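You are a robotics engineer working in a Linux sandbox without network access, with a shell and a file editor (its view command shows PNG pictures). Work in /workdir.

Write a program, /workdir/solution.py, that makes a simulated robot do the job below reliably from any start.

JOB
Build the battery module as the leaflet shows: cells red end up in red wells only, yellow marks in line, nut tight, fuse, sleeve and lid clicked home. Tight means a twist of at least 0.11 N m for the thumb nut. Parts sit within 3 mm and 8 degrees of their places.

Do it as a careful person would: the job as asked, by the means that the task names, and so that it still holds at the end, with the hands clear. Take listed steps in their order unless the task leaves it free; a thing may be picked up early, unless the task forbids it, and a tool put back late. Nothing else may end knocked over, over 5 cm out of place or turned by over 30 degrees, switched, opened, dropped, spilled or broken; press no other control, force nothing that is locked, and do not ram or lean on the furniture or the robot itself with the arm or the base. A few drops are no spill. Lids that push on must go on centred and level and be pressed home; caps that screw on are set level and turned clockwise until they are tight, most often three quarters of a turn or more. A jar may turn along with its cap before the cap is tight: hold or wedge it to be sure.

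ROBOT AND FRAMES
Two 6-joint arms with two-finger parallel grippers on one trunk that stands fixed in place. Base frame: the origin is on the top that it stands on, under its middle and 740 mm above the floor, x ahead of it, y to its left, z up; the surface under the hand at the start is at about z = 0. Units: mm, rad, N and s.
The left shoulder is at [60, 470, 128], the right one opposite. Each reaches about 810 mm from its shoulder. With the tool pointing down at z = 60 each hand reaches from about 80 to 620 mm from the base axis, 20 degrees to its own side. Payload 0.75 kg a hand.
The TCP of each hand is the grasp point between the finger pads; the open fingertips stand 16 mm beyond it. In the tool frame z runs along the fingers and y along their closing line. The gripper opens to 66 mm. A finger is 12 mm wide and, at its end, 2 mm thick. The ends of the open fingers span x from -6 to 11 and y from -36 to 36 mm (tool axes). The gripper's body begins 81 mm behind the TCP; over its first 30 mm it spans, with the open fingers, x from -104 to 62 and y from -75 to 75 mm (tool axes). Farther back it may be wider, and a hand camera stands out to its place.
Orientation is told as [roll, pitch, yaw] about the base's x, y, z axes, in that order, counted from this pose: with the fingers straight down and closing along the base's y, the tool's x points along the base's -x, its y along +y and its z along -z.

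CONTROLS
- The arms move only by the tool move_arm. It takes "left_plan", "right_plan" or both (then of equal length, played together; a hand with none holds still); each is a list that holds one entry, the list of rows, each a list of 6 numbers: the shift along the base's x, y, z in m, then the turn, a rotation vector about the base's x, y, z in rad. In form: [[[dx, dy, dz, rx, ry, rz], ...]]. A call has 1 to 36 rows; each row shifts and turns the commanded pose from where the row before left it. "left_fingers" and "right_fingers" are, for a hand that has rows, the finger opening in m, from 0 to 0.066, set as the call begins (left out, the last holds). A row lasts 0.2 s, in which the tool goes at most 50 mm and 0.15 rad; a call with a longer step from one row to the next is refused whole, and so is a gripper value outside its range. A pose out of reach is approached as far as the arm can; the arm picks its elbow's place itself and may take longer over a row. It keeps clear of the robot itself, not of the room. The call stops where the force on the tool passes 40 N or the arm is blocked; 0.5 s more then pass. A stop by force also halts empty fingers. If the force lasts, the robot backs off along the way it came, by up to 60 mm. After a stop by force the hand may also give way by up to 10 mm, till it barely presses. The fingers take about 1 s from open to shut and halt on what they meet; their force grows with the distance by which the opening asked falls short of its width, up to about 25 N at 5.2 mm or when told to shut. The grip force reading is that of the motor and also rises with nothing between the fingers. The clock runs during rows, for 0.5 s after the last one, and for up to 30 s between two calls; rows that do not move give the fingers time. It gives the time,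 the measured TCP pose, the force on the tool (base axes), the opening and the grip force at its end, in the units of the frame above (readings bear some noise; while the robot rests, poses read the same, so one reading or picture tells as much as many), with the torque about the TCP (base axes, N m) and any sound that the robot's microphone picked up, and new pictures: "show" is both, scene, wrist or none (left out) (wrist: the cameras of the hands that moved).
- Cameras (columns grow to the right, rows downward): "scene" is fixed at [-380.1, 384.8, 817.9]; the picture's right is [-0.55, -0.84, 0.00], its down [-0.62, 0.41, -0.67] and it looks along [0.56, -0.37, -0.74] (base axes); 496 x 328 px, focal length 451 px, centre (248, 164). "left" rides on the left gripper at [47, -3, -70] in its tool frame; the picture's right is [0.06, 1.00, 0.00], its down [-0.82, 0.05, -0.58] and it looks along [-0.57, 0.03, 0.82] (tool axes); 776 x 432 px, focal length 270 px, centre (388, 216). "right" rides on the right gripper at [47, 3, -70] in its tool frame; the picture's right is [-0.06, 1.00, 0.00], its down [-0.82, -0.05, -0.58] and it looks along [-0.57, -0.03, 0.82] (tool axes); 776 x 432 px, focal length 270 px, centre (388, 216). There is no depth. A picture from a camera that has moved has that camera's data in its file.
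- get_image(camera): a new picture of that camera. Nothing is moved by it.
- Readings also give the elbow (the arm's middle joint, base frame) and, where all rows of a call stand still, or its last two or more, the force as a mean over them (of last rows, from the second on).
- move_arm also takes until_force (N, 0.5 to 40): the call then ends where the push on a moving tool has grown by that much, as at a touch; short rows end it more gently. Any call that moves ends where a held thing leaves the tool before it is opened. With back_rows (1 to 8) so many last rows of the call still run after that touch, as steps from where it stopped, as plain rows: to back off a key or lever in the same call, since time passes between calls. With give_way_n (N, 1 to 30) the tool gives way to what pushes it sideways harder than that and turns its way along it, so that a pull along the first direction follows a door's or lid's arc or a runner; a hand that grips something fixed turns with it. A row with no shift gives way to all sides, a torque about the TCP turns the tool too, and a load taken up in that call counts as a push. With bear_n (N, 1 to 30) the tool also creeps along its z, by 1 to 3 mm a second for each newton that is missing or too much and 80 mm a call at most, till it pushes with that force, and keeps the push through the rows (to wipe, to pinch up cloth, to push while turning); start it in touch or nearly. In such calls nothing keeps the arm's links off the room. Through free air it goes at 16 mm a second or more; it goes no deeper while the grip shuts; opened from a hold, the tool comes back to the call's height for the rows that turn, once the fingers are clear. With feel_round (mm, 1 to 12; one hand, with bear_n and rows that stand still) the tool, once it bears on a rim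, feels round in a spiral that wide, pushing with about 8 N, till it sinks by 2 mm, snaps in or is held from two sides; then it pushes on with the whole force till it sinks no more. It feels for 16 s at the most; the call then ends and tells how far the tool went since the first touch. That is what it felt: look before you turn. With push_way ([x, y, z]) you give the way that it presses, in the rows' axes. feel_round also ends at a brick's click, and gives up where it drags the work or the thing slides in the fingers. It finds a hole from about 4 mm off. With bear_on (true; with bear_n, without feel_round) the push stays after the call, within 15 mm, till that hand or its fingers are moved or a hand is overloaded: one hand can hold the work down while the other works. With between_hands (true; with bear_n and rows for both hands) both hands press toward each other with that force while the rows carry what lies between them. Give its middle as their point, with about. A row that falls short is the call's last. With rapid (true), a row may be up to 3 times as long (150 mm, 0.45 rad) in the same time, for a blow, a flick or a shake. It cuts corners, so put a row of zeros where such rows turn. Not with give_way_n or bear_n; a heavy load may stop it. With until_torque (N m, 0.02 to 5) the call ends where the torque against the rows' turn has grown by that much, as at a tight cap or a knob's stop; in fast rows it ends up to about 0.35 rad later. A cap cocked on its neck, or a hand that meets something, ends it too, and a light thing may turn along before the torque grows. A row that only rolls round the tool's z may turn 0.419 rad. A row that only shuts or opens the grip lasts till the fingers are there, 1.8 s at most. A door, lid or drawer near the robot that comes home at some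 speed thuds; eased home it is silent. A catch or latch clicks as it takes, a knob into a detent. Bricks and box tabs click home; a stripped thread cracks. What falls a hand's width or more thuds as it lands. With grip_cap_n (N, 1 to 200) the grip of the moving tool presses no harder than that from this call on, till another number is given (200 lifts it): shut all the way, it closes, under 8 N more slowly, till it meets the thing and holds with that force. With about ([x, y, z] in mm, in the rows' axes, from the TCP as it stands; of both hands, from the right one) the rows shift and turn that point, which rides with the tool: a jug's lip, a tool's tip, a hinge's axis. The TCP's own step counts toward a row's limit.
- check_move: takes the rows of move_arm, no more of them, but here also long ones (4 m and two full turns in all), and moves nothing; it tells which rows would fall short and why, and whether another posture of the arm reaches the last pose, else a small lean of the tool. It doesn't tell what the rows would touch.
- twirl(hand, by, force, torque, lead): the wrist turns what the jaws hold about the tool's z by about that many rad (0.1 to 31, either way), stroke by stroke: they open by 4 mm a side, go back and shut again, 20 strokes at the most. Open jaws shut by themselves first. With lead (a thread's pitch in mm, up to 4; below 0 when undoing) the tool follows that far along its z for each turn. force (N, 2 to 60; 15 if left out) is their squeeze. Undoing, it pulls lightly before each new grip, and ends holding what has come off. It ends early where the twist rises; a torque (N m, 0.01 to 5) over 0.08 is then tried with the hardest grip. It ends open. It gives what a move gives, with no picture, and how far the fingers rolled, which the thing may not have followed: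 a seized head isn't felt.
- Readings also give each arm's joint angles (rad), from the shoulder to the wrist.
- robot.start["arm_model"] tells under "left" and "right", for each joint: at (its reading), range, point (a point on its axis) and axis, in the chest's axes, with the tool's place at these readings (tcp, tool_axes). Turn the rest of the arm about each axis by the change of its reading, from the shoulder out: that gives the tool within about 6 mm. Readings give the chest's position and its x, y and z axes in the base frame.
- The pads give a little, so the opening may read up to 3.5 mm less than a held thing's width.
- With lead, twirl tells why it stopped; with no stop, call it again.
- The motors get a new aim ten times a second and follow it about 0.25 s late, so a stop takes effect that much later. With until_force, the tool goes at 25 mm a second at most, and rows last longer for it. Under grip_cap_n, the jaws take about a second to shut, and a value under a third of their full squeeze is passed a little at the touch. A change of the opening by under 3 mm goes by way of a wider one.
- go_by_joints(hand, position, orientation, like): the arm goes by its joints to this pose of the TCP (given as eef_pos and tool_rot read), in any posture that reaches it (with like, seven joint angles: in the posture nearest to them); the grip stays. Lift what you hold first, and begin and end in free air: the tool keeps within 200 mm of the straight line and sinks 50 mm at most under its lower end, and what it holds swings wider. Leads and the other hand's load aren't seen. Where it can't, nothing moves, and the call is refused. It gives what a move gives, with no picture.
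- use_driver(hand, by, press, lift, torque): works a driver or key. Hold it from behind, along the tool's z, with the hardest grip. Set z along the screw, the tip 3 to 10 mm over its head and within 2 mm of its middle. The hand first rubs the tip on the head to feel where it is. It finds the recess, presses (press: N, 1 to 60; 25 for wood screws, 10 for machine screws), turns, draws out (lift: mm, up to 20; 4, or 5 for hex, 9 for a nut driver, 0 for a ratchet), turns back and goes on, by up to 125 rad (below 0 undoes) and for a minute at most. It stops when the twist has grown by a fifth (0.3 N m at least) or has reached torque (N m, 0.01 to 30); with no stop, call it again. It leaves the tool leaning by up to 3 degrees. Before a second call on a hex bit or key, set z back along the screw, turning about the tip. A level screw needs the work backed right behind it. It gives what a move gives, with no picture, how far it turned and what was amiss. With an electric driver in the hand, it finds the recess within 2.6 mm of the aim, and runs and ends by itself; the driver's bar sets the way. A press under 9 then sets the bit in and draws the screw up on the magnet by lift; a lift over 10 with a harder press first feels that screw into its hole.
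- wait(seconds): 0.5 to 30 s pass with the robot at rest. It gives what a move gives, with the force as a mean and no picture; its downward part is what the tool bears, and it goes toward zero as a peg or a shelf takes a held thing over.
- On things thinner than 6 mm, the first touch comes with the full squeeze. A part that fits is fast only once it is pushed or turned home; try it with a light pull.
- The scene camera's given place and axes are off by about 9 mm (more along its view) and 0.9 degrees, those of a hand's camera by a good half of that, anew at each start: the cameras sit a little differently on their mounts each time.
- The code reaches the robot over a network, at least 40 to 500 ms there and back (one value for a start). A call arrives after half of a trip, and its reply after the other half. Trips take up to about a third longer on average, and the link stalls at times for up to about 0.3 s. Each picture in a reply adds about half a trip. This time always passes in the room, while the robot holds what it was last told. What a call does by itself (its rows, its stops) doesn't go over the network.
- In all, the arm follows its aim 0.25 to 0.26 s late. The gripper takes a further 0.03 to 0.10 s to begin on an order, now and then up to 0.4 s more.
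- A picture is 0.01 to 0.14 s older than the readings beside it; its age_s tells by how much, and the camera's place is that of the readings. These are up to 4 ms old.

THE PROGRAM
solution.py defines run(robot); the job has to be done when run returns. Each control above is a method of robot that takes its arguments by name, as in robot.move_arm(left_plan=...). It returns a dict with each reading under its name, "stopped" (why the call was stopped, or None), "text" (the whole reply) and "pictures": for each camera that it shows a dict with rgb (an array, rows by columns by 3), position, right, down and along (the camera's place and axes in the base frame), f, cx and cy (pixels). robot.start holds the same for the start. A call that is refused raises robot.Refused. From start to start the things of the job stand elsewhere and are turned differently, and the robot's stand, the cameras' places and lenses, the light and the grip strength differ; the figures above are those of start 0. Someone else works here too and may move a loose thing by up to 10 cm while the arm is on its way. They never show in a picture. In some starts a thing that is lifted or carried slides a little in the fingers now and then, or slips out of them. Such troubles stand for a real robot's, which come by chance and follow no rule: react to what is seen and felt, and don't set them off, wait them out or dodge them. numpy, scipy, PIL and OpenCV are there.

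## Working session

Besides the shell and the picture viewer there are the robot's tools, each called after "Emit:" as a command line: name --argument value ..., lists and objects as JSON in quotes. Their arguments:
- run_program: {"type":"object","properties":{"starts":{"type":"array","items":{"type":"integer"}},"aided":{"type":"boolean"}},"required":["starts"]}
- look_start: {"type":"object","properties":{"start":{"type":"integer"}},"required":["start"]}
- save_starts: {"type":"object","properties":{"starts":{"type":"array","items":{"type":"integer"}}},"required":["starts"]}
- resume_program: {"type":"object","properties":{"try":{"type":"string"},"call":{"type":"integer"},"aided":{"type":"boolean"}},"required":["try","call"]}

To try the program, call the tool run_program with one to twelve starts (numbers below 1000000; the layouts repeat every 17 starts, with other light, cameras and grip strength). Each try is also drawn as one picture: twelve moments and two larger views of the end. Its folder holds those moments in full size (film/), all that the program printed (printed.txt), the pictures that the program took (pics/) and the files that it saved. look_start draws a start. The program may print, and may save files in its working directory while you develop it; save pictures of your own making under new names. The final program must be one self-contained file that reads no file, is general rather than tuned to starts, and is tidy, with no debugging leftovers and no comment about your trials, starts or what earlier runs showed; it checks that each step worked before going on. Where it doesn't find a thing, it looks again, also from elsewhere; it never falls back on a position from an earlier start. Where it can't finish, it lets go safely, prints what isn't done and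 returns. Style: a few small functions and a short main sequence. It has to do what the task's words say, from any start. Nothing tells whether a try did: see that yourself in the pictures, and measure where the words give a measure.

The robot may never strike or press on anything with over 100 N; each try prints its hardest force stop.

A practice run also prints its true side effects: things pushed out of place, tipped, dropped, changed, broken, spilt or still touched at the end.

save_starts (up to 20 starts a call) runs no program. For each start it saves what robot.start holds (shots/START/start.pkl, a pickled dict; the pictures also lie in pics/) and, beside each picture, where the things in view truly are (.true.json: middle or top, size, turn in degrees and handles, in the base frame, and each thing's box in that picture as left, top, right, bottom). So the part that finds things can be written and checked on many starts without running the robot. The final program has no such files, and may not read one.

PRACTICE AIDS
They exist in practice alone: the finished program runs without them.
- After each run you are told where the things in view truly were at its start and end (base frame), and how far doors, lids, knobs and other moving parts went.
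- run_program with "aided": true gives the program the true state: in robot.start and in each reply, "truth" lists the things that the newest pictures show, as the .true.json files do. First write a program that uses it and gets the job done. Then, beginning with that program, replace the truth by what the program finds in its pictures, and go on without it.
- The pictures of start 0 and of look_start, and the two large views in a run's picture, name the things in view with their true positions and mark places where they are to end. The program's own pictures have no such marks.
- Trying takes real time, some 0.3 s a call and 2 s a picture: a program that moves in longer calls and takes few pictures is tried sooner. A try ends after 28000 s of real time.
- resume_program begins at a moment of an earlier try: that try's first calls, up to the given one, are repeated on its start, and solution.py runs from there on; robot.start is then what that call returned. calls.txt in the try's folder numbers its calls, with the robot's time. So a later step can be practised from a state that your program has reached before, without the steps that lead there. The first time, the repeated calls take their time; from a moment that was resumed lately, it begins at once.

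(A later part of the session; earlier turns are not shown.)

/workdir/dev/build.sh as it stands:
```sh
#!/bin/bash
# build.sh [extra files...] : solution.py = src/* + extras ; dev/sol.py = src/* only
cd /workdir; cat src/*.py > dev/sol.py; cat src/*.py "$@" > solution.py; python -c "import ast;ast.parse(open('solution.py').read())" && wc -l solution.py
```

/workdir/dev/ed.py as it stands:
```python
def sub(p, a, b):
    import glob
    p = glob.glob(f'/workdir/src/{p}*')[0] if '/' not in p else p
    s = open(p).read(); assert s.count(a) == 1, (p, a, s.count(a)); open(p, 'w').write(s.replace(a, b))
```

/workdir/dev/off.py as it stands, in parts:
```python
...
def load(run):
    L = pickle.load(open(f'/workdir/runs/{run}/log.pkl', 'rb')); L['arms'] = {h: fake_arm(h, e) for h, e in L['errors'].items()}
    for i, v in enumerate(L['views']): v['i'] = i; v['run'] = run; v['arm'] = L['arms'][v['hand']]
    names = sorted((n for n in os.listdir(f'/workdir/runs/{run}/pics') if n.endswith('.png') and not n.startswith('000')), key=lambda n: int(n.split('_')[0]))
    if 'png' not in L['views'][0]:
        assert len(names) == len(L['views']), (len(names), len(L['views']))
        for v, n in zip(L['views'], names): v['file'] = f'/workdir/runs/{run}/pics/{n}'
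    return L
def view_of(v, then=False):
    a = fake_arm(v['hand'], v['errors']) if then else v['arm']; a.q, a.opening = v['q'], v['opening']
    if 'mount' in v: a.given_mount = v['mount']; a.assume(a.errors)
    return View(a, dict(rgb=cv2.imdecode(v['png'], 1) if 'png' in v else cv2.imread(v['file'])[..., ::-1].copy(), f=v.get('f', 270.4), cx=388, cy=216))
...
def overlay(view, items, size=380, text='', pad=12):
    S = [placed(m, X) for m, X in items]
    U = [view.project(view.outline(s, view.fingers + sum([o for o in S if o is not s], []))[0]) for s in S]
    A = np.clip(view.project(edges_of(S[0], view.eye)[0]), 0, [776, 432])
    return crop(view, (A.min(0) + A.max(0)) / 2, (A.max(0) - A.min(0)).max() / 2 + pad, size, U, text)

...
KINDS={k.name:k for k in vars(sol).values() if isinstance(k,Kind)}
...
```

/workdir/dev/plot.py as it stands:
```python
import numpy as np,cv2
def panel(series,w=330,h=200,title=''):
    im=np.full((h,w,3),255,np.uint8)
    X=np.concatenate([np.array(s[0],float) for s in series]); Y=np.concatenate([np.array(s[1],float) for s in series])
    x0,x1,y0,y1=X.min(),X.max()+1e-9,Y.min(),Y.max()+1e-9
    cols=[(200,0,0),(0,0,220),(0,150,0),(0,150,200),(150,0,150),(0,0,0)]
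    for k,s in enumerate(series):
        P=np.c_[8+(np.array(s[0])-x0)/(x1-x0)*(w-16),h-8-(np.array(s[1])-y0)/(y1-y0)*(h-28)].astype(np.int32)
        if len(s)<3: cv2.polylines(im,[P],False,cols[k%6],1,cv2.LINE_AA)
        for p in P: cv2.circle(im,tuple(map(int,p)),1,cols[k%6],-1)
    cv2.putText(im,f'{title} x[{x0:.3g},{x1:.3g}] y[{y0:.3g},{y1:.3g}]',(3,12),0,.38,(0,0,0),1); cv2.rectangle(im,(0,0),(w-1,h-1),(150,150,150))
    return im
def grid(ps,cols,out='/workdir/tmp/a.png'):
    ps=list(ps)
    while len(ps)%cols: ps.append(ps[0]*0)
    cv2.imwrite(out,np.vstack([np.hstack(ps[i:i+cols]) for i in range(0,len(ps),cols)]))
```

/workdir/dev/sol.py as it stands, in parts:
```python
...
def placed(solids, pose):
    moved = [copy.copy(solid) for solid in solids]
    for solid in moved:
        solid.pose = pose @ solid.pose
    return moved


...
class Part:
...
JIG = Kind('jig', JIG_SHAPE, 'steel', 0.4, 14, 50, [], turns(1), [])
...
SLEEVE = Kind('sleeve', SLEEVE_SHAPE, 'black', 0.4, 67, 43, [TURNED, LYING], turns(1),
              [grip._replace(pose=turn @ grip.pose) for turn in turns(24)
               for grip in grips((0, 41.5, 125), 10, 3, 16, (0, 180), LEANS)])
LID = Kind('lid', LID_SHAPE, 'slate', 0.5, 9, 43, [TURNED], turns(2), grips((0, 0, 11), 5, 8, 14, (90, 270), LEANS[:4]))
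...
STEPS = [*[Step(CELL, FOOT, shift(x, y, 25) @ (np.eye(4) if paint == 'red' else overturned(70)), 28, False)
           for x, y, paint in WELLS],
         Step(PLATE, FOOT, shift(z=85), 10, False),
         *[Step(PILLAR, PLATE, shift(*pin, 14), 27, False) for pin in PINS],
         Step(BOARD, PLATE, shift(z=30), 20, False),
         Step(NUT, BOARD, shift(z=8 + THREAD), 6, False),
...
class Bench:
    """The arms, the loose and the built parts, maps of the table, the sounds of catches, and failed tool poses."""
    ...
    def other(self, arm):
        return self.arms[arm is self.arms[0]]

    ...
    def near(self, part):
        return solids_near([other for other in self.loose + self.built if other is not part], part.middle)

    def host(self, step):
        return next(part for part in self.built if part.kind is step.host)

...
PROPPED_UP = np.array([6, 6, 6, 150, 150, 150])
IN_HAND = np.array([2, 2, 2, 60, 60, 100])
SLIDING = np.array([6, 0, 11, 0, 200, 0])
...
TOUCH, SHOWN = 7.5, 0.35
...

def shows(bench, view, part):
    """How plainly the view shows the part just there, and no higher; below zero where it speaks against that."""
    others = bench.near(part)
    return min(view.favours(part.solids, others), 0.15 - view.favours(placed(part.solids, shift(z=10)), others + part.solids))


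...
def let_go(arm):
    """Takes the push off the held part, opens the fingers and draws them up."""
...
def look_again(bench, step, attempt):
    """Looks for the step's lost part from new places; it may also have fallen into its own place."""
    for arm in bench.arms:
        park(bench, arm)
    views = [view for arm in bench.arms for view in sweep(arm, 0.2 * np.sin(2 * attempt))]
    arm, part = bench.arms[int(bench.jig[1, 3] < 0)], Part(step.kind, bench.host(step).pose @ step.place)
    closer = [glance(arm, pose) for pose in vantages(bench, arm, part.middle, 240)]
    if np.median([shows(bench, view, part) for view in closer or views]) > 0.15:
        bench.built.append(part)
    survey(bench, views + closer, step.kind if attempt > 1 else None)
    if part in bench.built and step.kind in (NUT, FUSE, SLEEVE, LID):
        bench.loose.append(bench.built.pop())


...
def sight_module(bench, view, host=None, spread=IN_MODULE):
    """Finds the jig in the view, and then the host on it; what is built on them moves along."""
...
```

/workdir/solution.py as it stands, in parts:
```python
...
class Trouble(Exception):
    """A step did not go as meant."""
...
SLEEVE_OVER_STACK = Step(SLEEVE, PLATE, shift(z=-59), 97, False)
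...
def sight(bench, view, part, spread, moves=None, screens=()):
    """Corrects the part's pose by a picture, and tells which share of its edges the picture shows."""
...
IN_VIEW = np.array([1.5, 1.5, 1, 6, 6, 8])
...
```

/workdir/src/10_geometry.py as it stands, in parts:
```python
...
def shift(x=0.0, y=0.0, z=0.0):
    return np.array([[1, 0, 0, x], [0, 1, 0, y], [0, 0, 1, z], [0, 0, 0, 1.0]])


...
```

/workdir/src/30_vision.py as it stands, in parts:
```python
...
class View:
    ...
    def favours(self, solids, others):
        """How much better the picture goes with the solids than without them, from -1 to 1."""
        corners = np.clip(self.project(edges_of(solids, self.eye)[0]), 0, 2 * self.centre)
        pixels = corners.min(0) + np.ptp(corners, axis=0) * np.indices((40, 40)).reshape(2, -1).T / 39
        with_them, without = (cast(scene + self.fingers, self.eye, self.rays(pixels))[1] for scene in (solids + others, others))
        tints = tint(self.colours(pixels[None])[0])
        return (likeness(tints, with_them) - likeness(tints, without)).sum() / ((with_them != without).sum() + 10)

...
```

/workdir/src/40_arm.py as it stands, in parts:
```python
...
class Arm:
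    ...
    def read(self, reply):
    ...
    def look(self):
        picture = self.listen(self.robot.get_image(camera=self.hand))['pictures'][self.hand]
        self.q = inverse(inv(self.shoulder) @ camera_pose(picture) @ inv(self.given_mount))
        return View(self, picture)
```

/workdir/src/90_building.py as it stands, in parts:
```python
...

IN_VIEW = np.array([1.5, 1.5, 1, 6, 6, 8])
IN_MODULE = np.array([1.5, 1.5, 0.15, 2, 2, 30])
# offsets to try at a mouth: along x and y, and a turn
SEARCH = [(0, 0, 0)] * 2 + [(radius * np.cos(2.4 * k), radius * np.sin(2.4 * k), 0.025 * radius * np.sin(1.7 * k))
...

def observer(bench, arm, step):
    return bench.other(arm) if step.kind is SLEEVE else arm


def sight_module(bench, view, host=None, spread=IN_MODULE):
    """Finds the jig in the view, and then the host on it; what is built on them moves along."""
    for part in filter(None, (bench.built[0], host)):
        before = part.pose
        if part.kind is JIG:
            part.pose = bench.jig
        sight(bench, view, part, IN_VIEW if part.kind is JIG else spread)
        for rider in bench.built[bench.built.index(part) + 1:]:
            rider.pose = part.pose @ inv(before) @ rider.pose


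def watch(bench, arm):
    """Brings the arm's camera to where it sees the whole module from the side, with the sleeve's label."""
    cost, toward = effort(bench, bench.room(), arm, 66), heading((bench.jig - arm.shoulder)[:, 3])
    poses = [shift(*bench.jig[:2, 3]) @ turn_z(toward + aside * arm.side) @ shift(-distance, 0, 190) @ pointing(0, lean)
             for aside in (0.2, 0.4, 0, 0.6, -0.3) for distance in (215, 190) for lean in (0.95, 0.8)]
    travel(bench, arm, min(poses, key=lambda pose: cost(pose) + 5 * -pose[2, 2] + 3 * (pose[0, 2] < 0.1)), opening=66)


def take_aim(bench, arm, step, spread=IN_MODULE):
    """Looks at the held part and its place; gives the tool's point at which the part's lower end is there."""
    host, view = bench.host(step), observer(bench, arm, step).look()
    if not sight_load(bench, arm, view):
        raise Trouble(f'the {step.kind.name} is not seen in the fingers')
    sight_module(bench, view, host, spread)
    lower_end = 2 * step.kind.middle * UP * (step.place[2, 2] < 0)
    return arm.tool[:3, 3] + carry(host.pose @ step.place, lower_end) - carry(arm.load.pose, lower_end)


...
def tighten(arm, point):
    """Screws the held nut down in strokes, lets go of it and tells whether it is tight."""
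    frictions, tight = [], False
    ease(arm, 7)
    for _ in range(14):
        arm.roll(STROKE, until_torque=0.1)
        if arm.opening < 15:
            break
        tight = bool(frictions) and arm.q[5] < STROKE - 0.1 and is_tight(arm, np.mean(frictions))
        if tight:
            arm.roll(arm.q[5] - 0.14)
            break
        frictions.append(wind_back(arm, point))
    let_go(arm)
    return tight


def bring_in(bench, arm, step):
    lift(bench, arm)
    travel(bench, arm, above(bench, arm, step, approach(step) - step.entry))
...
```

Emit:
resume_program --try "028_start55" --call 713 --aided true

```text
start 55: the program ran to its end; ended at 1444 s after 255 calls; force stops 0; side effects: none; picture: runs/051_start55/film.png
truly, at the start (base frame, mm): battery cell middle [114.0, 324.0, 35.0], turned 66.0 degrees; battery cell middle [345.0, 283.0, 43.0], turned -110.0 degrees; battery cell middle [411.0, 312.0, 43.0], turned -110.0 degrees; battery cell middle [328.0, 236.0, 43.0], turned -110.0 degrees; battery cell middle [377.0, 218.0, 43.0], turned -110.0 degrees; battery cell middle [178.0, 83.0, 35.0], turned 96.0 degrees; battery cell middle [394.0, 265.0, 43.0], turned -110.0 degrees; link plate middle [248.0, -146.0, 25.0], turned -2.0 degrees; contact pillar middle [368.0, -396.0, 8.0], turned 122.0 degrees; control board middle [486.0, -256.0, 23.0], turned -48.0 degrees; thumb nut middle [163.0, 12.0, 10.0], turned -96.0 degrees; module sleeve middle [407.0, -108.0, 68.0], turned -7.0 degrees; module lid middle [494.0, -255.0, 8.0], turned -146.0 degrees; module foot middle [281.0, 0.0, 31.0], turned -90.0 degrees; cell board middle [361.0, 250.0, 11.0], turned -110.0 degrees; parts board middle [260.0, -295.0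, 8.0], turned -90.0 degrees
truly, at the end (base frame, mm): link plate middle [283.0, -4.0, 115.0], turned -90.0 degrees; control board middle [283.0, -2.0, 127.0], turned -92.0 degrees; thumb nut middle [283.0, -1.0, 138.0], turned -133.0 degrees; pink fuse middle [282.0, -27.0, 144.0], turned -95.0 degrees; module sleeve middle [284.0, -8.0, 98.0], turned -90.0 degrees; module lid middle [284.0, 2.0, 165.0], turned -90.0 degrees; parts board middle [260.0, -295.0, 8.0], turned -90.0 degrees; cell board middle [358.0, 252.0, 11.0], turned -109.0 degrees; ring binder middle [660.0, -600.0, 159.0], turned -88.0 degrees; pencil middle [693.0, -444.0, 89.0], turned -29.0 degrees; pen middle [696.0, -475.0, 75.0], turned 29.0 degrees
```

```bash
cd /workdir && grep -v ' fit ' runs/051*/notes.txt | awk '/heard/{print $1,$2,$3,$(NF-1),$NF; next} !/^  [0-9]/{print}' | cut -c1-120 | head -70
```

```text
== step 14 lid 1
PLAN 1 1.0 0s right lid build [ 504. -249.   25.    1.  -15.   34.] [292.   1. 175.  -0. -15.  91.]
31 r bear 'snap, pop'}
press 2 16 10.8 snap, pop
   level -0.3 offset [0 0] miss [-0.7 -1.3] True
truth [([285.0, -1.0, 161.0], -89.0, 0, [153.0, 168.0])]
52 r bear {'heard': 'snap'}
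press 2 4 10.2 snap
secured [([285.0, 0.0, 93.0], -90.0), ([285.0, 0.0, 161.0], -91.0)]
67 r bear {'heard': 'pop'}
pulled 15 True
70 r bear 'snap, pop'}
press 8 16 14.2 snap, pop
92 l grip {'heard': 'snap'}
pulled 24 False
pulled 24 False
141 r grip {'heard': 'pop'}
pulled 0 True
press 8 24 30.6 None
162 l grip 'snap, pop'}
press 2 24 25.2 None
177 l let_go {'heard': 'snap'}
185 r grip {'heard': 'pop'}
pulled 0 True
187 r bear {'heard': 'snap'}
press 24 24 28.6 snap
pulled 24 False
227 r bear {'heard': 'pop'}
pulled 24 True
230 r bear {'heard': 'snap'}
press 8 24 29.6 snap
pulled 24 False
end [([284.0, -8.0, 98.0], -90.0), ([284.0, 2.0, 165.0], -90.0)]
peak MB 179 cpu 7
```

```bash
cd /workdir; sed -n '/^PAINTS/,/}$/p' src/20_solids.py; grep -n -B3 'PAINTS' src/20_solids.py | head -12; sed -n '1,110p' src/30_vision.py
```

```text
PAINTS = dict(table=((55, 70, 78), (130, 162, 188)), red=((60, 8, 7), (175, 55, 52)),
              white=((70, 74, 72), (225, 230, 226)), black=((11, 12, 14), (46, 51, 54)),
              steel=((75, 79, 78), (175, 180, 178)), grey=((58, 66, 70), (140, 148, 148)),
              blue=((19, 32, 57), (46, 88, 160)), yellow=((96, 86, 20), (215, 192, 45)),
              teal=((16, 53, 43), (52, 156, 120)), green=((22, 62, 34), (47, 126, 68)),
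              brass=((48, 50, 27), (150, 126, 62)), pink=((72, 44, 61), (185, 116, 152)),
              slate=((9, 11, 16), (54, 62, 75)), bar=((60, 69, 86), (90, 101, 125)),
              dark=((1, 1, 1), (16, 16, 12)), finger=((14, 16, 18), (55, 58, 58)))
PAINT = {name: number for number, name in enumerate(PAINTS)}
2-# ---------------------------------------------------------------- solids
3-
4-# each paint in the shade and in full light; the table's also stands for any background
5:PAINTS = dict(table=((55, 70, 78), (130, 162, 188)), red=((60, 8, 7), (175, 55, 52)),
--
10-              brass=((48, 50, 27), (150, 126, 62)), pink=((72, 44, 61), (185, 116, 152)),
11-              slate=((9, 11, 16), (54, 62, 75)), bar=((60, 69, 86), (90, 101, 125)),
12-              dark=((1, 1, 1), (16, 16, 12)), finger=((14, 16, 18), (55, 58, 58)))
13:PAINT = {name: number for number, name in enumerate(PAINTS)}

# ---------------------------------------------------------------- seeing

Fit = collections.namedtuple('Fit', 'pose share count information')


def balance(rgb):
    """The gains that even out the picture's exposure and colour cast by the table's blue."""
    pixels = np.float32(rgb[::4, ::4]).reshape(-1, 3)
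    red, green, blue = np.log(pixels + 1).T
    table = pixels[(green > 4.1) & (blue - red > 0.15) & (blue - red < 0.75) & (blue > green) & (green > red + 0.05)]
    return np.float32((110, 140, 165) / np.median(table, 0) if len(table) > 100 else 1)


def tint(colours):
    logs = np.log(np.asarray(colours, np.float32) + 15)
    return np.stack([logs[..., 0] - logs[..., 1], logs[..., 2] - logs[..., 1], 0.3 * logs.mean(-1)], -1)


def likeness_table(shade, light):
    """For all tints, how well they go with a paint in any light and with some gloss on it."""
    tints, table = TINT_CORNER + TINT_STEP * np.indices(TINT_SIZE).reshape(3, -1).T, 0
    for gloss, mirrored in itertools.product((0, 0.1, 0.22, 0.36), ((130, 162, 188), (250, 250, 250))):
        known = tint((1 - gloss) * np.geomspace(shade, light, 7) + gloss * np.array(mirrored))
        gaps = (cdist(tints, known) / (0.08 + 0.08 * norm(known[:, :2], axis=1))).min(1)
        table = np.maximum(table, (1 - 1.5 * gloss) * np.exp(-0.5 * gaps ** 2))
    return table.reshape(TINT_SIZE)


TINT_CORNER, TINT_STEP, TINT_SIZE = np.float32([-1.4, -1.6, 0.8]), 0.04, (75, 65, 24)
LIKENESS = np.float32([likeness_table(*paint) for paint in PAINTS.values()])
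MEAN_TINTS = tint(list(PAINTS.values())).mean(1)


def likeness(tints, paints):
    cells = np.clip((tints - TINT_CORNER) / TINT_STEP + 0.5, 0, np.float32(TINT_SIZE) - 1).astype(int)
    return LIKENESS[paints, cells[..., 0], cells[..., 1], cells[..., 2]]


def edge_likeness(sides, paints):
    """How well the tints on the two sides of places go with the edge between two paints."""
    paints = paints[:, :, None]
    own, other = likeness(sides, paints), likeness(sides, paints[::-1])
    own = np.where(paints == 0, np.maximum(own, 0.7 * (1 - other)), own)
    first, second = MEAN_TINTS[paints]
    passage = ((sides[1] - sides[0]) * (second - first)).sum(-1) / (((second - first) ** 2).sum(-1) + 1e-3)
    return np.sqrt(own[0] * own[1]) * np.where(paints.min(0) == 0, 1, np.clip(3 * passage, 0, 1))


def sample(image, pixels):
    pixels = pixels.astype(np.float32)
    return cv2.remap(image, pixels[..., 0], pixels[..., 1], cv2.INTER_LINEAR, borderMode=cv2.BORDER_REPLICATE)


class View:
    """A picture of a hand camera, in which shapes are fitted to the edges that it shows."""

    def __init__(self, arm, picture):
        self.arm, self.q, self.opening = arm, arm.q, arm.opening
        self.rgb, self.gains, self.shown = np.uint8(picture['rgb']), balance(picture['rgb']), {}
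        self.focal, self.centre = picture['f'], np.array([picture['cx'], picture['cy']]) - 0.5
        self.locate()

    def locate(self):
        """Takes the camera's place from what is now known of the arm."""
        self.tool = self.arm.tool_at(self.q)
        self.camera = self.tool @ self.arm.mount
        self.eye = self.camera[:3, 3]
        self.fingers = placed(fingers(self.opening), self.tool)

    def colours(self, pixels):
        return sample(self.rgb, pixels) * self.gains

    def tints(self):
        return tint(cv2.blur(self.rgb, (3, 3)) * self.gains)

    def project(self, points):
        local = (np.asarray(points) - self.eye) @ self.camera[:3, :3]
        return local[..., :2] / np.maximum(local[..., 2:], 1) * self.focal + self.centre

    def rays(self, pixels):
        return np.c_[(pixels - self.centre) / self.focal, np.ones(len(pixels))] @ self.camera[:3, :3].T

    def frames(self, pixels):
        return (np.abs(pixels - self.centre) < self.centre - 3).all(-1)

    def outline(self, solids, others):
        """The solids' visible edges: points, their normals in the picture and the paints on both sides."""
        points, ways = edges_of(solids, self.eye)
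        pixels = self.project(points)
        normals = (self.project(points + 0.1 * ways) - pixels)[:, ::-1] * [1, -1]
        normals /= norm(normals, axis=1, keepdims=True) + 1e-9
        across = np.vstack([pixels + step * normals for step in (-1.6, -0.4, 0.4, 1.6)])
        depths, paints = (each.reshape(4, -1) for each in cast(solids + others, self.eye, self.rays(across)))
        depth = (points - self.eye) @ self.camera[:3, 2]
        clear = (paints[1] != paints[2]) & (paints[0] == paints[1]) & (paints[2] == paints[3])
        clear &= (paints != PAINT['finger']).all(0) | (not others)
        shown = clear & (depths[1:3].max(0) > depth - 0.7) & (depths[1:3].min(0) > depth - 6) & self.frames(pixels)
        return points[shown], normals[shown], paints[1:3, shown]

    def trace(self, pixels, normals, paints, reach):
        """Where the picture passes from one paint to the other near each pixel, and whether it does."""
        steps = np.arange(-reach - 2, reach + 2.1, 0.5)
        line = pixels[:, None] + steps[:, None] * normals[:, None]
        colours = sum(self.colours(line + k * (normals[:, ::-1] * [1, -1])[:, None]) for k in (-1, 0, 1)) / 3
        tints = tint(colours)
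        alike = edge_likeness(np.array([tints[:, :-8], tints[:, 8:]]), paints)
        slope = norm(colours[:, 5:-3] - colours[:, 3:-5], axis=2)
        contrast = slope / np.sqrt(4 * colours[:, 4:-4].mean(2) + 4)
        peak = (slope[:, 1:-1] >= slope[:, 2:]) & (slope[:, 1:-1] > slope[:, :-2])
```

```bash
cd /workdir/dev && cat off.py | cut -c1-220 | head -40; cat p2.py | cut -c1-220; cat n6.py | cut -c1-220
```

```text
"""offline helpers: load logged views with the current src"""
import sys, os, pickle, time
os.system('cd /workdir; cat src/*.py > dev/sol.py'); sys.path.insert(0, '/workdir/dev')
from sol import *; import sol
from plot import grid, panel
np.set_printoptions(suppress=True, precision=1, linewidth=170)
View.image = property(lambda v: v.rgb * v.gains)
def fake_arm(hand, errors):
    a = Arm.__new__(Arm); a.hand = hand; a.side = 1 if hand == 'left' else -1; a.shoulder = shift(60, 470 * a.side, 128); a.sightings = []
    a.given_mount = turn_z(-0.06 * a.side) @ shift(47.2, 0, -70) @ turn_y(np.radians(-35)) @ turn_z(np.pi / 2)
    n = len(Arm.ERROR_SPREAD); a.assume(np.r_[errors, np.zeros(n)][:n]); return a
def load(run):
    L = pickle.load(open(f'/workdir/runs/{run}/log.pkl', 'rb')); L['arms'] = {h: fake_arm(h, e) for h, e in L['errors'].items()}
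    for i, v in enumerate(L['views']): v['i'] = i; v['run'] = run; v['arm'] = L['arms'][v['hand']]
    names = sorted((n for n in os.listdir(f'/workdir/runs/{run}/pics') if n.endswith('.png') and not n.startswith('000')), key=lambda n: int(n.split('_')[0]))
    if 'png' not in L['views'][0]:
        assert len(names) == len(L['views']), (len(names), len(L['views']))
        for v, n in zip(L['views'], names): v['file'] = f'/workdir/runs/{run}/pics/{n}'
    return L
def view_of(v, then=False):
    a = fake_arm(v['hand'], v['errors']) if then else v['arm']; a.q, a.opening = v['q'], v['opening']
    if 'mount' in v: a.given_mount = v['mount']; a.assume(a.errors)
    return View(a, dict(rgb=cv2.imdecode(v['png'], 1) if 'png' in v else cv2.imread(v['file'])[..., ::-1].copy(), f=v.get('f', 270.4), cx=388, cy=216))
def crop(view, c, h, size=380, marks=(), text='', gamma=.7):
    k = size / 2 / h; M = np.array([[-k, 0, (h + c[0]) * k], [0, -k, (h + c[1]) * k]])
    o = np.ascontiguousarray(cv2.warpAffine(np.clip(255 * (view.image / 255) ** gamma, 0, 255).astype(np.uint8), M, (size, size), flags=cv2.INTER_CUBIC)[..., ::-1])
    for u, col in zip(marks, [(0, 255, 0), (255, 0, 255), (255, 255, 0), (0, 255, 255)] * 9):
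        for p in u @ M[:, :2].T + M[:, 2]: cv2.circle(o, (int(p[0] * 8), int(p[1] * 8)), 6, col, -1, cv2.LINE_AA, 3)
    cv2.putText(o, str(text), (3, 12), 0, .42, (0, 255, 255)); return o
def overlay(view, items, size=380, text='', pad=12):
    S = [placed(m, X) for m, X in items]
    U = [view.project(view.outline(s, view.fingers + sum([o for o in S if o is not s], []))[0]) for s in S]
    A = np.clip(view.project(edges_of(S[0], view.eye)[0]), 0, [776, 432])
    return crop(view, (A.min(0) + A.max(0)) / 2, (A.max(0) - A.min(0)).max() / 2 + pad, size, U, text)

def bundle(make, par, obs, free, rounds=3, spread=(3, 3, 1.5, 20, 20, 100), reaches=(4, 2), least=.3):
    """obs: dicts with V, X (guess); adds fit"""
    for rd in range(rounds):
        H = np.eye(len(free)) * .3; g = np.zeros(len(free)); model = make(par); alt = [make({**par, k: par[k] + .001}) for k in free]
        for o in obs:
"""p2.py STEP RUN... : replan offline"""
from n1 import *
def short(T): return np.r_[T[:3, 3], np.degrees(Rotation.from_matrix(T[:3, :3]).as_euler('xyz'))]
st = int(sys.argv[1])
for run in sys.argv[2:]:
    L = load(run); b = bench_of(L); b.failed = []
    for s in STEPS[:st]:
        b.built.append(Part(s.kind, b.host(s).pose @ s.place)); c = [p for p in b.loose if p.kind is s.kind]
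        if c: b.loose.remove(max(c, key=lambda p: p.pose[2, 2] * s.place[2, 2]))
    try: p = choose(b, STEPS[st])
    except Trouble as e: print(run, e); continue
    G = p.goal @ p.grip.pose; top = shift(z=150) @ G
    print(int(run[9:]) % 17, f'{p.cost:.1f}', p.arm.hand, 'build' if p.step else 'RELAY', short(G @ pointing(0)).round(), *((between(top, p.arm.tool_at(p.arm.joints_near(top))) / MILLI, [z for z in range(0, 200, 10) if s
"""n6.py NAME RUN... : per-paint-pair shares of logged fits"""
from n3 import *
name = sys.argv[1]; kind = getattr(sol, name); TOT = collections.defaultdict(list); P = []
for run in sys.argv[2:]:
    L = load(run); n = 0
    for v in L['views']:
        fs = [f for f in v['fits'] if f[0] == name and f[3] > 0.45]
        if not fs: continue
        view = view_of(v, True); X = fs[-1][2]; held = v['opening'] < max(g.width for g in kind.grips) + 1
        for k, g in pairs([view], kind.shape, X, []).items(): TOT[held, k] += g
        if n < 4: P.append(judged(view, kind.shape, X, [], 200, text=f"{run[-2:]}:{v['i']}")); n += 1
for k in sorted(TOT): print(k, f'{np.mean(TOT[k]):.2f}', len(TOT[k]))
grid(P[:32], 8)
```

```bash
cd /workdir && sed -n '110,192p' src/30_vision.py | grep -n -A22 'def favours'; cd dev; cat > s1.py <<'EOF'
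"""s1.py KIND RUN...: shows() values after let_go, and pixel colours"""
from off import *
name = sys.argv[1]; kind = getattr(sol, name); KINDS = {k.name: k for k in vars(sol).values() if isinstance(k, Kind)}; P = []
for run in sys.argv[2:]:
    L = load(run); notes = open(f'/workdir/runs/{run}/notes.txt').read().split('\n'); out = []
    for i, line in enumerate(notes):
        if line.startswith('   shows') and ' fit JIG' in notes[i - 1]:
            v = L['views'][int(notes[i - 1].split()[0][1:])]; st = STEPS[int(v['tag'])]
            if st.kind is not kind: continue
            view = view_of(v, True); parts = [Part(KINDS[n], X) for n, X in v['parts']]; f = v['fits'][-1]
            M = f[2] @ inv(parts[0].pose) if f[3] > SHOWN else f[1] @ inv(parts[0].pose); built = [Part(p.kind, M @ p.pose) for p in parts[:int(v['tag']) + 2]]
            b = Bench.__new__(Bench); b.built, b.loose = built, []; part = Part(kind, b.host(st).pose @ st.place)
            s = shows(b, view, part); out.append(f'{s:.2f}({view.favours(part.solids, b.near(part)):.2f})')
            P.append((s, overlay(view, [(kind.shape, part.pose)], 150, f'{run[-2:]}:{v["i"]} {s:.2f}')))
    print(run, *out)
grid([p for s, p in sorted(P, key=lambda t: t[0])[:6]], 6)
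EOF
python s1.py PILLAR $(ls ../runs | grep ^028)
```

```text
35:    def favours(self, solids, others):
36-        """How much better the picture goes with the solids than without them, from -1 to 1."""
37-        corners = np.clip(self.project(edges_of(solids, self.eye)[0]), 0, 2 * self.centre)
38-        pixels = corners.min(0) + np.ptp(corners, axis=0) * np.indices((40, 40)).reshape(2, -1).T / 39
39-        with_them, without = (cast(scene + self.fingers, self.eye, self.rays(pixels))[1] for scene in (solids + others, others))
40-        tints = tint(self.colours(pixels[None])[0])
41-        return (likeness(tints, with_them) - likeness(tints, without)).sum() / ((with_them != without).sum() + 10)
42-
43-    @functools.cached_property
44-    def steepness(self):
45-        """How steeply each pixel looks down; zero at the fingers and toward the horizon."""
46-        rows, columns = self.rgb.shape[:2]
47-        rays = self.rays(np.mgrid[1.5:rows:4, 1.5:columns:4][::-1].reshape(2, -1).T)
48-        down = -rays[:, 2] / norm(rays, axis=1) * (cast(self.fingers, self.eye, rays)[0] == FAR)
49-        down = cv2.erode(np.float32(down * (down > 0.4)).reshape(rows // 4, -1), np.ones((5, 5)))
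50-        return cv2.resize(down, (columns, rows), interpolation=cv2.INTER_NEAREST)
51-
52-    def showing(self, paint):
53-        """How well each pixel goes with the paint, weighted by its steepness."""
54-        if paint not in self.shown:
55-            self.shown = {paint: np.uint8(255 * likeness(self.tints(), PAINT[paint]) ** 2)}
56-        return self.shown[paint] * self.steepness / 255
57-
028_start52 0.27(0.27) 0.40(0.55)
028_start53 0.49(0.55) 0.25(0.53)
028_start54 0.52(0.52) 0.25(0.25)
028_start55 0.40(0.40) 0.40(0.63)
028_start56 0.45(0.45) -0.08(0.35)
028_start57 0.30(0.49) 0.42(0.62)
028_start58 0.48(0.48) 0.27(0.27)
028_start59 0.52(0.52) 0.29(0.29)
028_start60 0.59(0.59) 0.40(0.69)
028_start61 0.45(0.57) 0.20(0.49)
028_start62 0.51(0.51) 0.31(0.31)
028_start63 0.33(0.34) 0.55(0.71)
```

View /workdir/tmp/a.png

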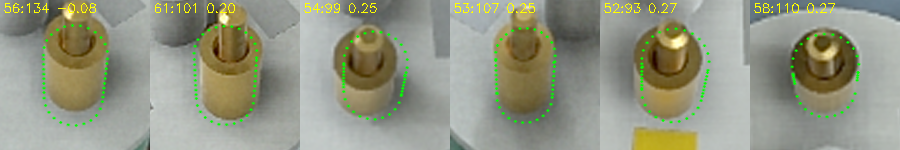

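```bash
cd /workdir/dev; python3 - <<'EOF'
s = open('s1.py').read()
s = s.replace("s = shows(b, view, part); out.append(f'{s:.2f}({view.favours(part.solids, b.near(part)):.2f})')",
 "s0 = shows(b, view, part); b.jig = f[1]; b.loose = [part]; sight_module(b, view, b.host(st)); part.pose = b.host(st).pose @ st.place; s = shows(b, view, part); out.append(f'{s0:.2f}>{s:.2f}')")
open('s1.py', 'w').write(s)
EOF
for k in PILLAR BOARD PLATE; do python s1.py $k $(ls ../runs | grep ^028) | cut -c10- | tr '\n' '|'; echo; done; python s1.py CELL $(ls ../runs | grep ^028) | cut -c10-; grep -E 'shows|TROUBLE|SURVEY' ../runs/028_start56/notes.txt | tail -32 | cut -c1-60 | tr '\n' ' '
```

```text
52 0.27>0.43 0.40>0.49|53 0.49>0.62 0.25>0.61|54 0.52>0.52 0.25>0.53|55 0.40>0.47 0.40>0.48|56 0.45>0.47 -0.08>0.46|57 0.30>0.57 0.42>0.52|58 0.48>0.48 0.27>0.32|59 0.52>0.51 0.29>0.50|60 0.59>0.58 0.40>0.50|61 0.45>0.46 0.20>0.45|62 0.51>0.52 0.31>0.33|63 0.33>0.46 0.55>0.50|
52 0.57>0.66|53 0.58>0.64|54 0.58>0.60|55 0.59>0.65|56|57 0.50>0.62|58 0.28>0.63|59 0.57>0.61|60 0.47>0.57|61 0.33>0.44|62 0.53>0.68|63 0.58>0.52|
52 0.48>0.49|53 0.44>0.44|54 0.38>0.38|55 0.41>0.43|56 0.34>0.37|57 0.40>0.42|58 0.54>0.55|59 0.42>0.44|60 0.49>0.47|61 0.40>0.41|62 0.40>0.39|63 0.43>0.45|
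52 0.35>0.39 0.43>0.44 0.51>0.52 0.51>0.52 0.37>0.35 0.40>0.39 0.36>0.36
53 0.40>0.39 0.44>0.45 0.43>0.48 0.38>0.43 0.33>0.33 0.37>0.37 0.37>0.37
54 0.34>0.38 0.44>0.47 0.53>0.53 0.56>0.56 0.36>0.37 0.42>0.41 0.34>0.34
55 0.37>0.37 0.36>0.41 0.46>0.46 0.31>0.26 0.38>0.35 0.37>0.37 0.45>0.43
56 0.39>0.45 0.28>0.49 0.58>0.59 0.54>0.61 0.37>0.37 0.43>0.42 0.54>0.51
57 0.39>0.44 0.46>0.46 0.54>0.54 0.49>0.68 0.42>0.42 0.44>0.44 0.43>0.43
58 0.37>0.49 0.58>0.57 0.58>0.59 0.53>0.58 0.38>0.38 0.31>0.31 0.50>0.52
59 0.39>0.40 0.44>0.47 0.49>0.50 0.59>0.61 0.44>0.43 0.43>0.43 0.43>0.43
60 0.43>0.44 0.40>0.44 0.47>0.49 0.53>0.56 0.38>0.38 0.51>0.52 0.45>0.45
61 0.36>0.36 0.42>0.43 0.51>0.51 0.29>0.27 0.38>0.38 0.39>0.39 0.43>0.43
62 0.39>0.43 0.41>0.48 0.57>0.57 0.36>0.36 0.39>0.42 0.50>0.50 0.29>0.29
63 0.39>0.39 0.51>0.53 0.62>0.63 0.46>0.48 0.39>0.38 0.54>0.47 0.24>0.29
   shows 0.48    shows -0.48    shows 0.11 SURVEY v209..231 85 s sle(383,-317,68) boa(449,-426,19/24) l TROUBLE 734 no pillar can be taken    shows 0.17    shows 0.28    shows -0.18    shows -0.04    shows 0.5    shows -0.46    shows 0.13 SURVEY v232..254 72 s sle(384,-316,68) boa(450,-426,19/23) l TROUBLE 781 no pillar can be taken    shows 0.21    shows 0.25    shows -0.19    shows -0.03    shows 0.45    shows -0.47    shows 0.1 SURVEY v255..277 60 s sle(384,-317,68) boa(449,-426,20/23) l TROUBLE 828 no pillar can be taken    shows 0.18    shows 0.28    shows -0.19    shows -0.07    shows 0.46    shows -0.39    shows 0.11 SURVEY v278..300 91 s sle(383,-317,68) boa(449,-425,20/22) l TROUBLE 875 no pillar can be taken 
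```

```bash
cd /workdir/dev && cat > /tmp/e2.py <<'EOF'
from ed import sub
s = open('../src/90_building.py').read()
a, b = s.index('def sight_module'), s.index('def watch')
sm = s[a:b]
open('../src/90_building.py', 'w').write(s[:a] + s[b:])
sub('90', """IN_VIEW = np.array([1.5, 1.5, 1, 6, 6, 8])
IN_MODULE = np.array([1.5, 1.5, 0.15, 2, 2, 30])
""", "")
sub('80', """IN_HAND = np""", """IN_VIEW = np.array([1.5, 1.5, 1, 6, 6, 8])
IN_MODULE = np.array([1.5, 1.5, 0.15, 2, 2, 30])
IN_HAND = np""")
sub('80', '''def shows(bench, view, part):
    """How plainly the view shows the part just there, and no higher; below zero where it speaks against that."""
    others = bench.near(part)
    return min(view.favours(part.solids, others), 0.15 - view.favours(placed(part.solids, shift(z=10)), others + part.solids))
''', sm + '''def shows(bench, view, step, part):
    """How plainly the view shows the part at its place, and no higher; below zero where it speaks against that."""
    sight_module(bench, view, bench.host(step))
    part.pose = bench.host(step).pose @ step.place
    others, raised = bench.near(part), placed(part.solids, shift(z=10))
    return min(view.favours(part.solids, others), 0.15 - view.favours(raised, others + part.solids))
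''')
sub('85', "shows(bench, view, part) for view in closer or views", "shows(bench, view, step, part) for view in closer or views")
sub('90', """        let_go(arm)
        view = observer(bench, arm, step).look()
        sight_module(bench, view)
        part.pose = host.pose @ step.place
        done = part.kind is LID or (not bench.popped if step.clicks else shows(bench, view, part) > -0.05)
""", """        let_go(arm)
        part.pose = host.pose @ step.place
        done = part.kind is LID or (not bench.popped if step.clicks else shows(bench, arm.look(), step, part) > 0)
""")
sub('90', '''def observer(bench, arm, step):
    return bench.other(arm) if step.kind is SLEEVE else arm


''', '')
sub('90', "observer(bench, arm, step).look()", "(bench.other(arm) if step.kind is SLEEVE else arm).look()")
EOF
PYTHONPATH=. python3 /tmp/e2.py; cat > s2.py <<'EOF'
from off import *
KINDS = {k.name: k for k in vars(sol).values() if isinstance(k, Kind)}
for run in sys.argv[1:]:
    L = load(run)
    for line in open(f'/workdir/runs/{run}/notes.txt'):
        if line.startswith('SURVEY'):
            a, z = map(int, line.split()[1][1:].split('..'))
            if L['views'][z]['tag'] == 'cal' or z > 260: continue
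            v = L['views'][z - 1]; k = int(v['tag']); b = Bench.__new__(Bench); b.built = [Part(KINDS[n], X) for n, X in v['parts'][:k + 2]]; b.loose = []; b.jig = L['states'][0]['jig']
            print(run, k, [round(shows(b, view_of(v, True), STEPS[k], Part(STEPS[k].kind, None)), 2) for v in L['views'][a + 16:z + 1]])
EOF
python s2.py $(ls ../runs | grep ^028) | sed 's/np.float..//g' | cut -c1-120
```

```text
028_start52 11 [(-0.25), (-0.41), (-0.74), (-0.76), (-0.65), (-0.31), (-0.61)]
028_start52 11 [(-0.23), (-0.38), (-0.76), (-0.77), (-0.65), (-0.32), (-0.58)]
028_start52 11 [(-0.27), (-0.4), (-0.75), (-0.73), (-0.65), (-0.32), (-0.58)]
028_start52 11 [(-0.22), (-0.42), (-0.75), (-0.75), (-0.65), (-0.3), (-0.61)]
028_start55 14 [(-0.18), (-0.13), (-0.12), (-0.12), (-0.1), (-0.08), (-0.13)]
028_start56 0 [(-0.69), (-0.48), (-0.17), (-0.56), (-0.6), (-0.62)]
028_start56 9 [(0.65), (0.61), (0.36), (0.46), (0.67), (0.52), (0.29)]
028_start56 9 [(0.66), (0.66), (0.34), (0.41), (0.69), (0.52), (0.27)]
028_start56 9 [(0.71), (0.68), (0.33), (0.5), (0.71), (0.54), (0.27)]
028_start56 9 [(0.67), (0.66), (0.32), (0.44), (0.69), (0.55), (0.27)]
028_start56 9 [(0.69), (0.65), (0.33), (0.44), (0.7), (0.54), (0.26)]
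028_start59 14 [(-0.22), (-0.15), (-0.13), (-0.14), (-0.12), (-0.14), (-0.15)]
```

```bash
cd /workdir/dev && cat > s3.py <<'EOF'
import pickle, sys, collections, numpy as np
S = collections.defaultdict(list)
for run in sys.argv[1:]:
    L = pickle.load(open(f'/workdir/runs/{run}/log.pkl', 'rb'))
    for i, v in enumerate(L['views']):
        n = [f[0] for f in v['fits']]
        if 'JIG' in n[:-1]:
            f = v['fits'][n.index('JIG') + 1]; S[min(int(v['tag']), 6) if int(v['tag']) < 7 else int(v['tag']), f[0]].append((round(f[3], 2), run[-2:]))
        elif n and v['tag'] != 'cal' and v['opening'] > 48 and len(n) < 4 and v['opening'] < 66.5:
            S[99, n[0]].append((round(v['fits'][0][3], 2), run[-2:]))
for k in sorted(S): print(k, len(S[k]), 'median', np.median([s for s, r in S[k]]), ' '.join(f'{s}@{r}' for s, r in sorted(S[k])[:7]))
EOF
python s3.py $(ls ../runs | grep ^028); cat ../src/60_finding.py | sed -n '/^def find_parts/,/^def turn_to/p'
```

```text
(0, 'FOOT') 40 median 0.645 0.55@63 0.56@60 0.56@63 0.57@60 0.59@63 0.6@60 0.61@59
(1, 'FOOT') 36 median 0.64 0.51@53 0.52@52 0.53@62 0.58@53 0.59@54 0.59@57 0.59@59
(2, 'FOOT') 36 median 0.67 0.53@62 0.56@62 0.57@52 0.58@53 0.6@57 0.6@62 0.63@55
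(3, 'FOOT') 36 median 0.705 0.09@62 0.29@63 0.49@62 0.49@63 0.49@63 0.53@62 0.56@61
(4, 'FOOT') 36 median 0.67 0.51@55 0.56@54 0.57@59 0.58@52 0.59@62 0.61@53 0.61@55
(5, 'FOOT') 36 median 0.7 0.55@61 0.56@55 0.59@60 0.61@62 0.62@52 0.63@60 0.63@61
(6, 'FOOT') 50 median 0.645 0.0@63 0.2@62 0.24@62 0.35@62 0.42@63 0.49@56 0.5@63
(7, 'FOOT') 36 median 0.71 0.47@52 0.56@52 0.57@56 0.6@52 0.64@61 0.65@57 0.66@63
(8, 'PLATE') 36 median 0.955 0.87@52 0.87@55 0.89@55 0.92@52 0.92@53 0.92@59 0.93@54
(9, 'PLATE') 38 median 0.91 0.44@52 0.45@52 0.56@52 0.6@53 0.62@52 0.62@52 0.75@53
(10, 'PLATE') 39 median 0.88 0.8@58 0.81@57 0.81@58 0.81@63 0.82@60 0.83@57 0.83@57
(11, 'BOARD') 33 median 0.88 0.72@54 0.76@54 0.76@54 0.77@59 0.82@60 0.83@63 0.84@61
(12, 'BOARD') 35 median 0.86 0.54@55 0.6@55 0.67@58 0.68@58 0.68@58 0.71@55 0.73@63
(13, 'FOOT') 33 median 0.75 0.53@55 0.56@62 0.62@52 0.63@52 0.65@55 0.66@61 0.68@57
(13, 'PLATE') 40 median 0.54 0.06@52 0.07@52 0.07@52 0.12@52 0.18@52 0.21@52 0.45@58
(14, 'SLEEVE') 33 median 0.39 0.0@54 0.0@54 0.0@63 0.05@52 0.2@60 0.24@52 0.27@57
(99, 'BOARD') 33 median 0.88 0.65@52 0.68@52 0.73@55 0.77@52 0.77@55 0.77@59 0.81@58
(99, 'CELL') 88 median 0.87 0.03@62 0.59@54 0.59@55 0.62@52 0.63@60 0.65@53 0.65@54
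(99, 'FUSE') 15 median 0.86 0.56@52 0.59@52 0.75@55 0.83@56 0.84@60 0.85@54 0.86@59
(99, 'JIG') 164 median 0.87 0.33@57 0.7@62 0.71@62 0.71@62 0.72@58 0.74@55 0.74@63
(99, 'LID') 11 median 0.93 0.76@61 0.86@53 0.88@57 0.9@52 0.93@55 0.93@60 0.94@54
(99, 'NUT') 18 median 0.86 0.57@52 0.59@52 0.59@52 0.63@52 0.78@57 0.82@53 0.83@63
(99, 'PILLAR') 27 median 0.88 0.26@56 0.79@59 0.83@52 0.83@54 0.83@54 0.83@56 0.83@57
(99, 'PLATE') 14 median 0.925 0.02@61 0.84@61 0.89@58 0.9@52 0.91@56 0.92@54 0.92@60
(99, 'SLEEVE') 11 median 0.86 0.71@52 0.73@59 0.74@53 0.77@55 0.82@54 0.86@61 0.89@62
def find_parts(bench, views, kind, anyhow):
    """The missing parts of a kind; anyhow: also those that are aslant or on top of things."""
    span, count, known, finds = max(kind.middle - 19, 0), bench.missing(kind), bench.built + bench.loose, []
    upright = {kind.middle + 4 - span, kind.middle + 4 + span}
    searches = [(upright, kind.postures, 3), ([kind.radius], kind.postures[1:], 6), (upright, kind.postures[:1], 24)]
    searches += [([height], kind.postures + [ASLANT], 4) for height in range(20, 150, 20) if anyhow]
    seeds = ((score, point, postures) for heights, postures, more in searches if postures
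             for score, point in blobs(views, kind.paint, heights, kind.radius, count + more, bench.table))
    for score, point, postures in seeds:
        sure = [part for worth, part in finds if worth > SURE]
        if len(sure) >= count:
            break
        if not any(part.covers(point) for part in known + sure):
            fit = find_at(views, kind, point, postures, solids_near(known + sure, point))
            letdowns = sum(norm(pose[:2, 3] - point[:2]) < 20 + kind.radius for pose in bench.failed)
            finds.append((fit.share - kind.proof + score / 2 - 0.05 * letdowns, Part(kind, fit.pose)))
    parts = []
    for worth, part in sorted(finds, key=lambda find: -find[0]):
        if worth > LIKELY and not any(other.covers(part.middle) for other in known + parts):
            parts.append(part)
    return parts[:count]


def turn_to_label(views, sleeve):
```

```bash
cd /workdir/dev && cat > /tmp/e3.py <<'EOF'
from ed import sub
sub('80', "if share < part.kind.proof:", "if share < min(part.kind.proof, 0.5):")
sub('80', '''"""Finds the jig in the view, and then the host on it; what is built on them moves along."""
    for part in filter(None, (bench.built[0], host)):''', '''"""Finds the jig, and then the host on it, and gives the host's share; what is built on them moves along."""
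    for part in (bench.built[0], host):''')
sub('80', "def sight_module(bench, view, host=None, spread=IN_MODULE):", "def sight_module(bench, view, host, spread=IN_MODULE):")
sub('80', """        sight(bench, view, part, IN_VIEW if part.kind is JIG else spread)
        for rider in bench.built[bench.built.index(part) + 1:]:
            rider.pose = part.pose @ inv(before) @ rider.pose
""", """        share = sight(bench, view, part, IN_VIEW if part.kind is JIG else spread)
        for rider in bench.built[bench.built.index(part) + 1:]:
            rider.pose = part.pose @ inv(before) @ rider.pose
    return share
""")
sub('90', """    sight_module(bench, view, host, spread)
""", """    if sight_module(bench, view, host, spread) < 0.27 and step is SLEEVE_OVER_STACK:
        raise Trouble(f'the {host.kind.name} is not seen at its place')
""")
EOF
PYTHONPATH=. python3 /tmp/e3.py; cd ..; dev/build.sh dev/debug.py; python -m pyflakes solution.py 2>/dev/null | head
```

```text
1748 solution.py
```

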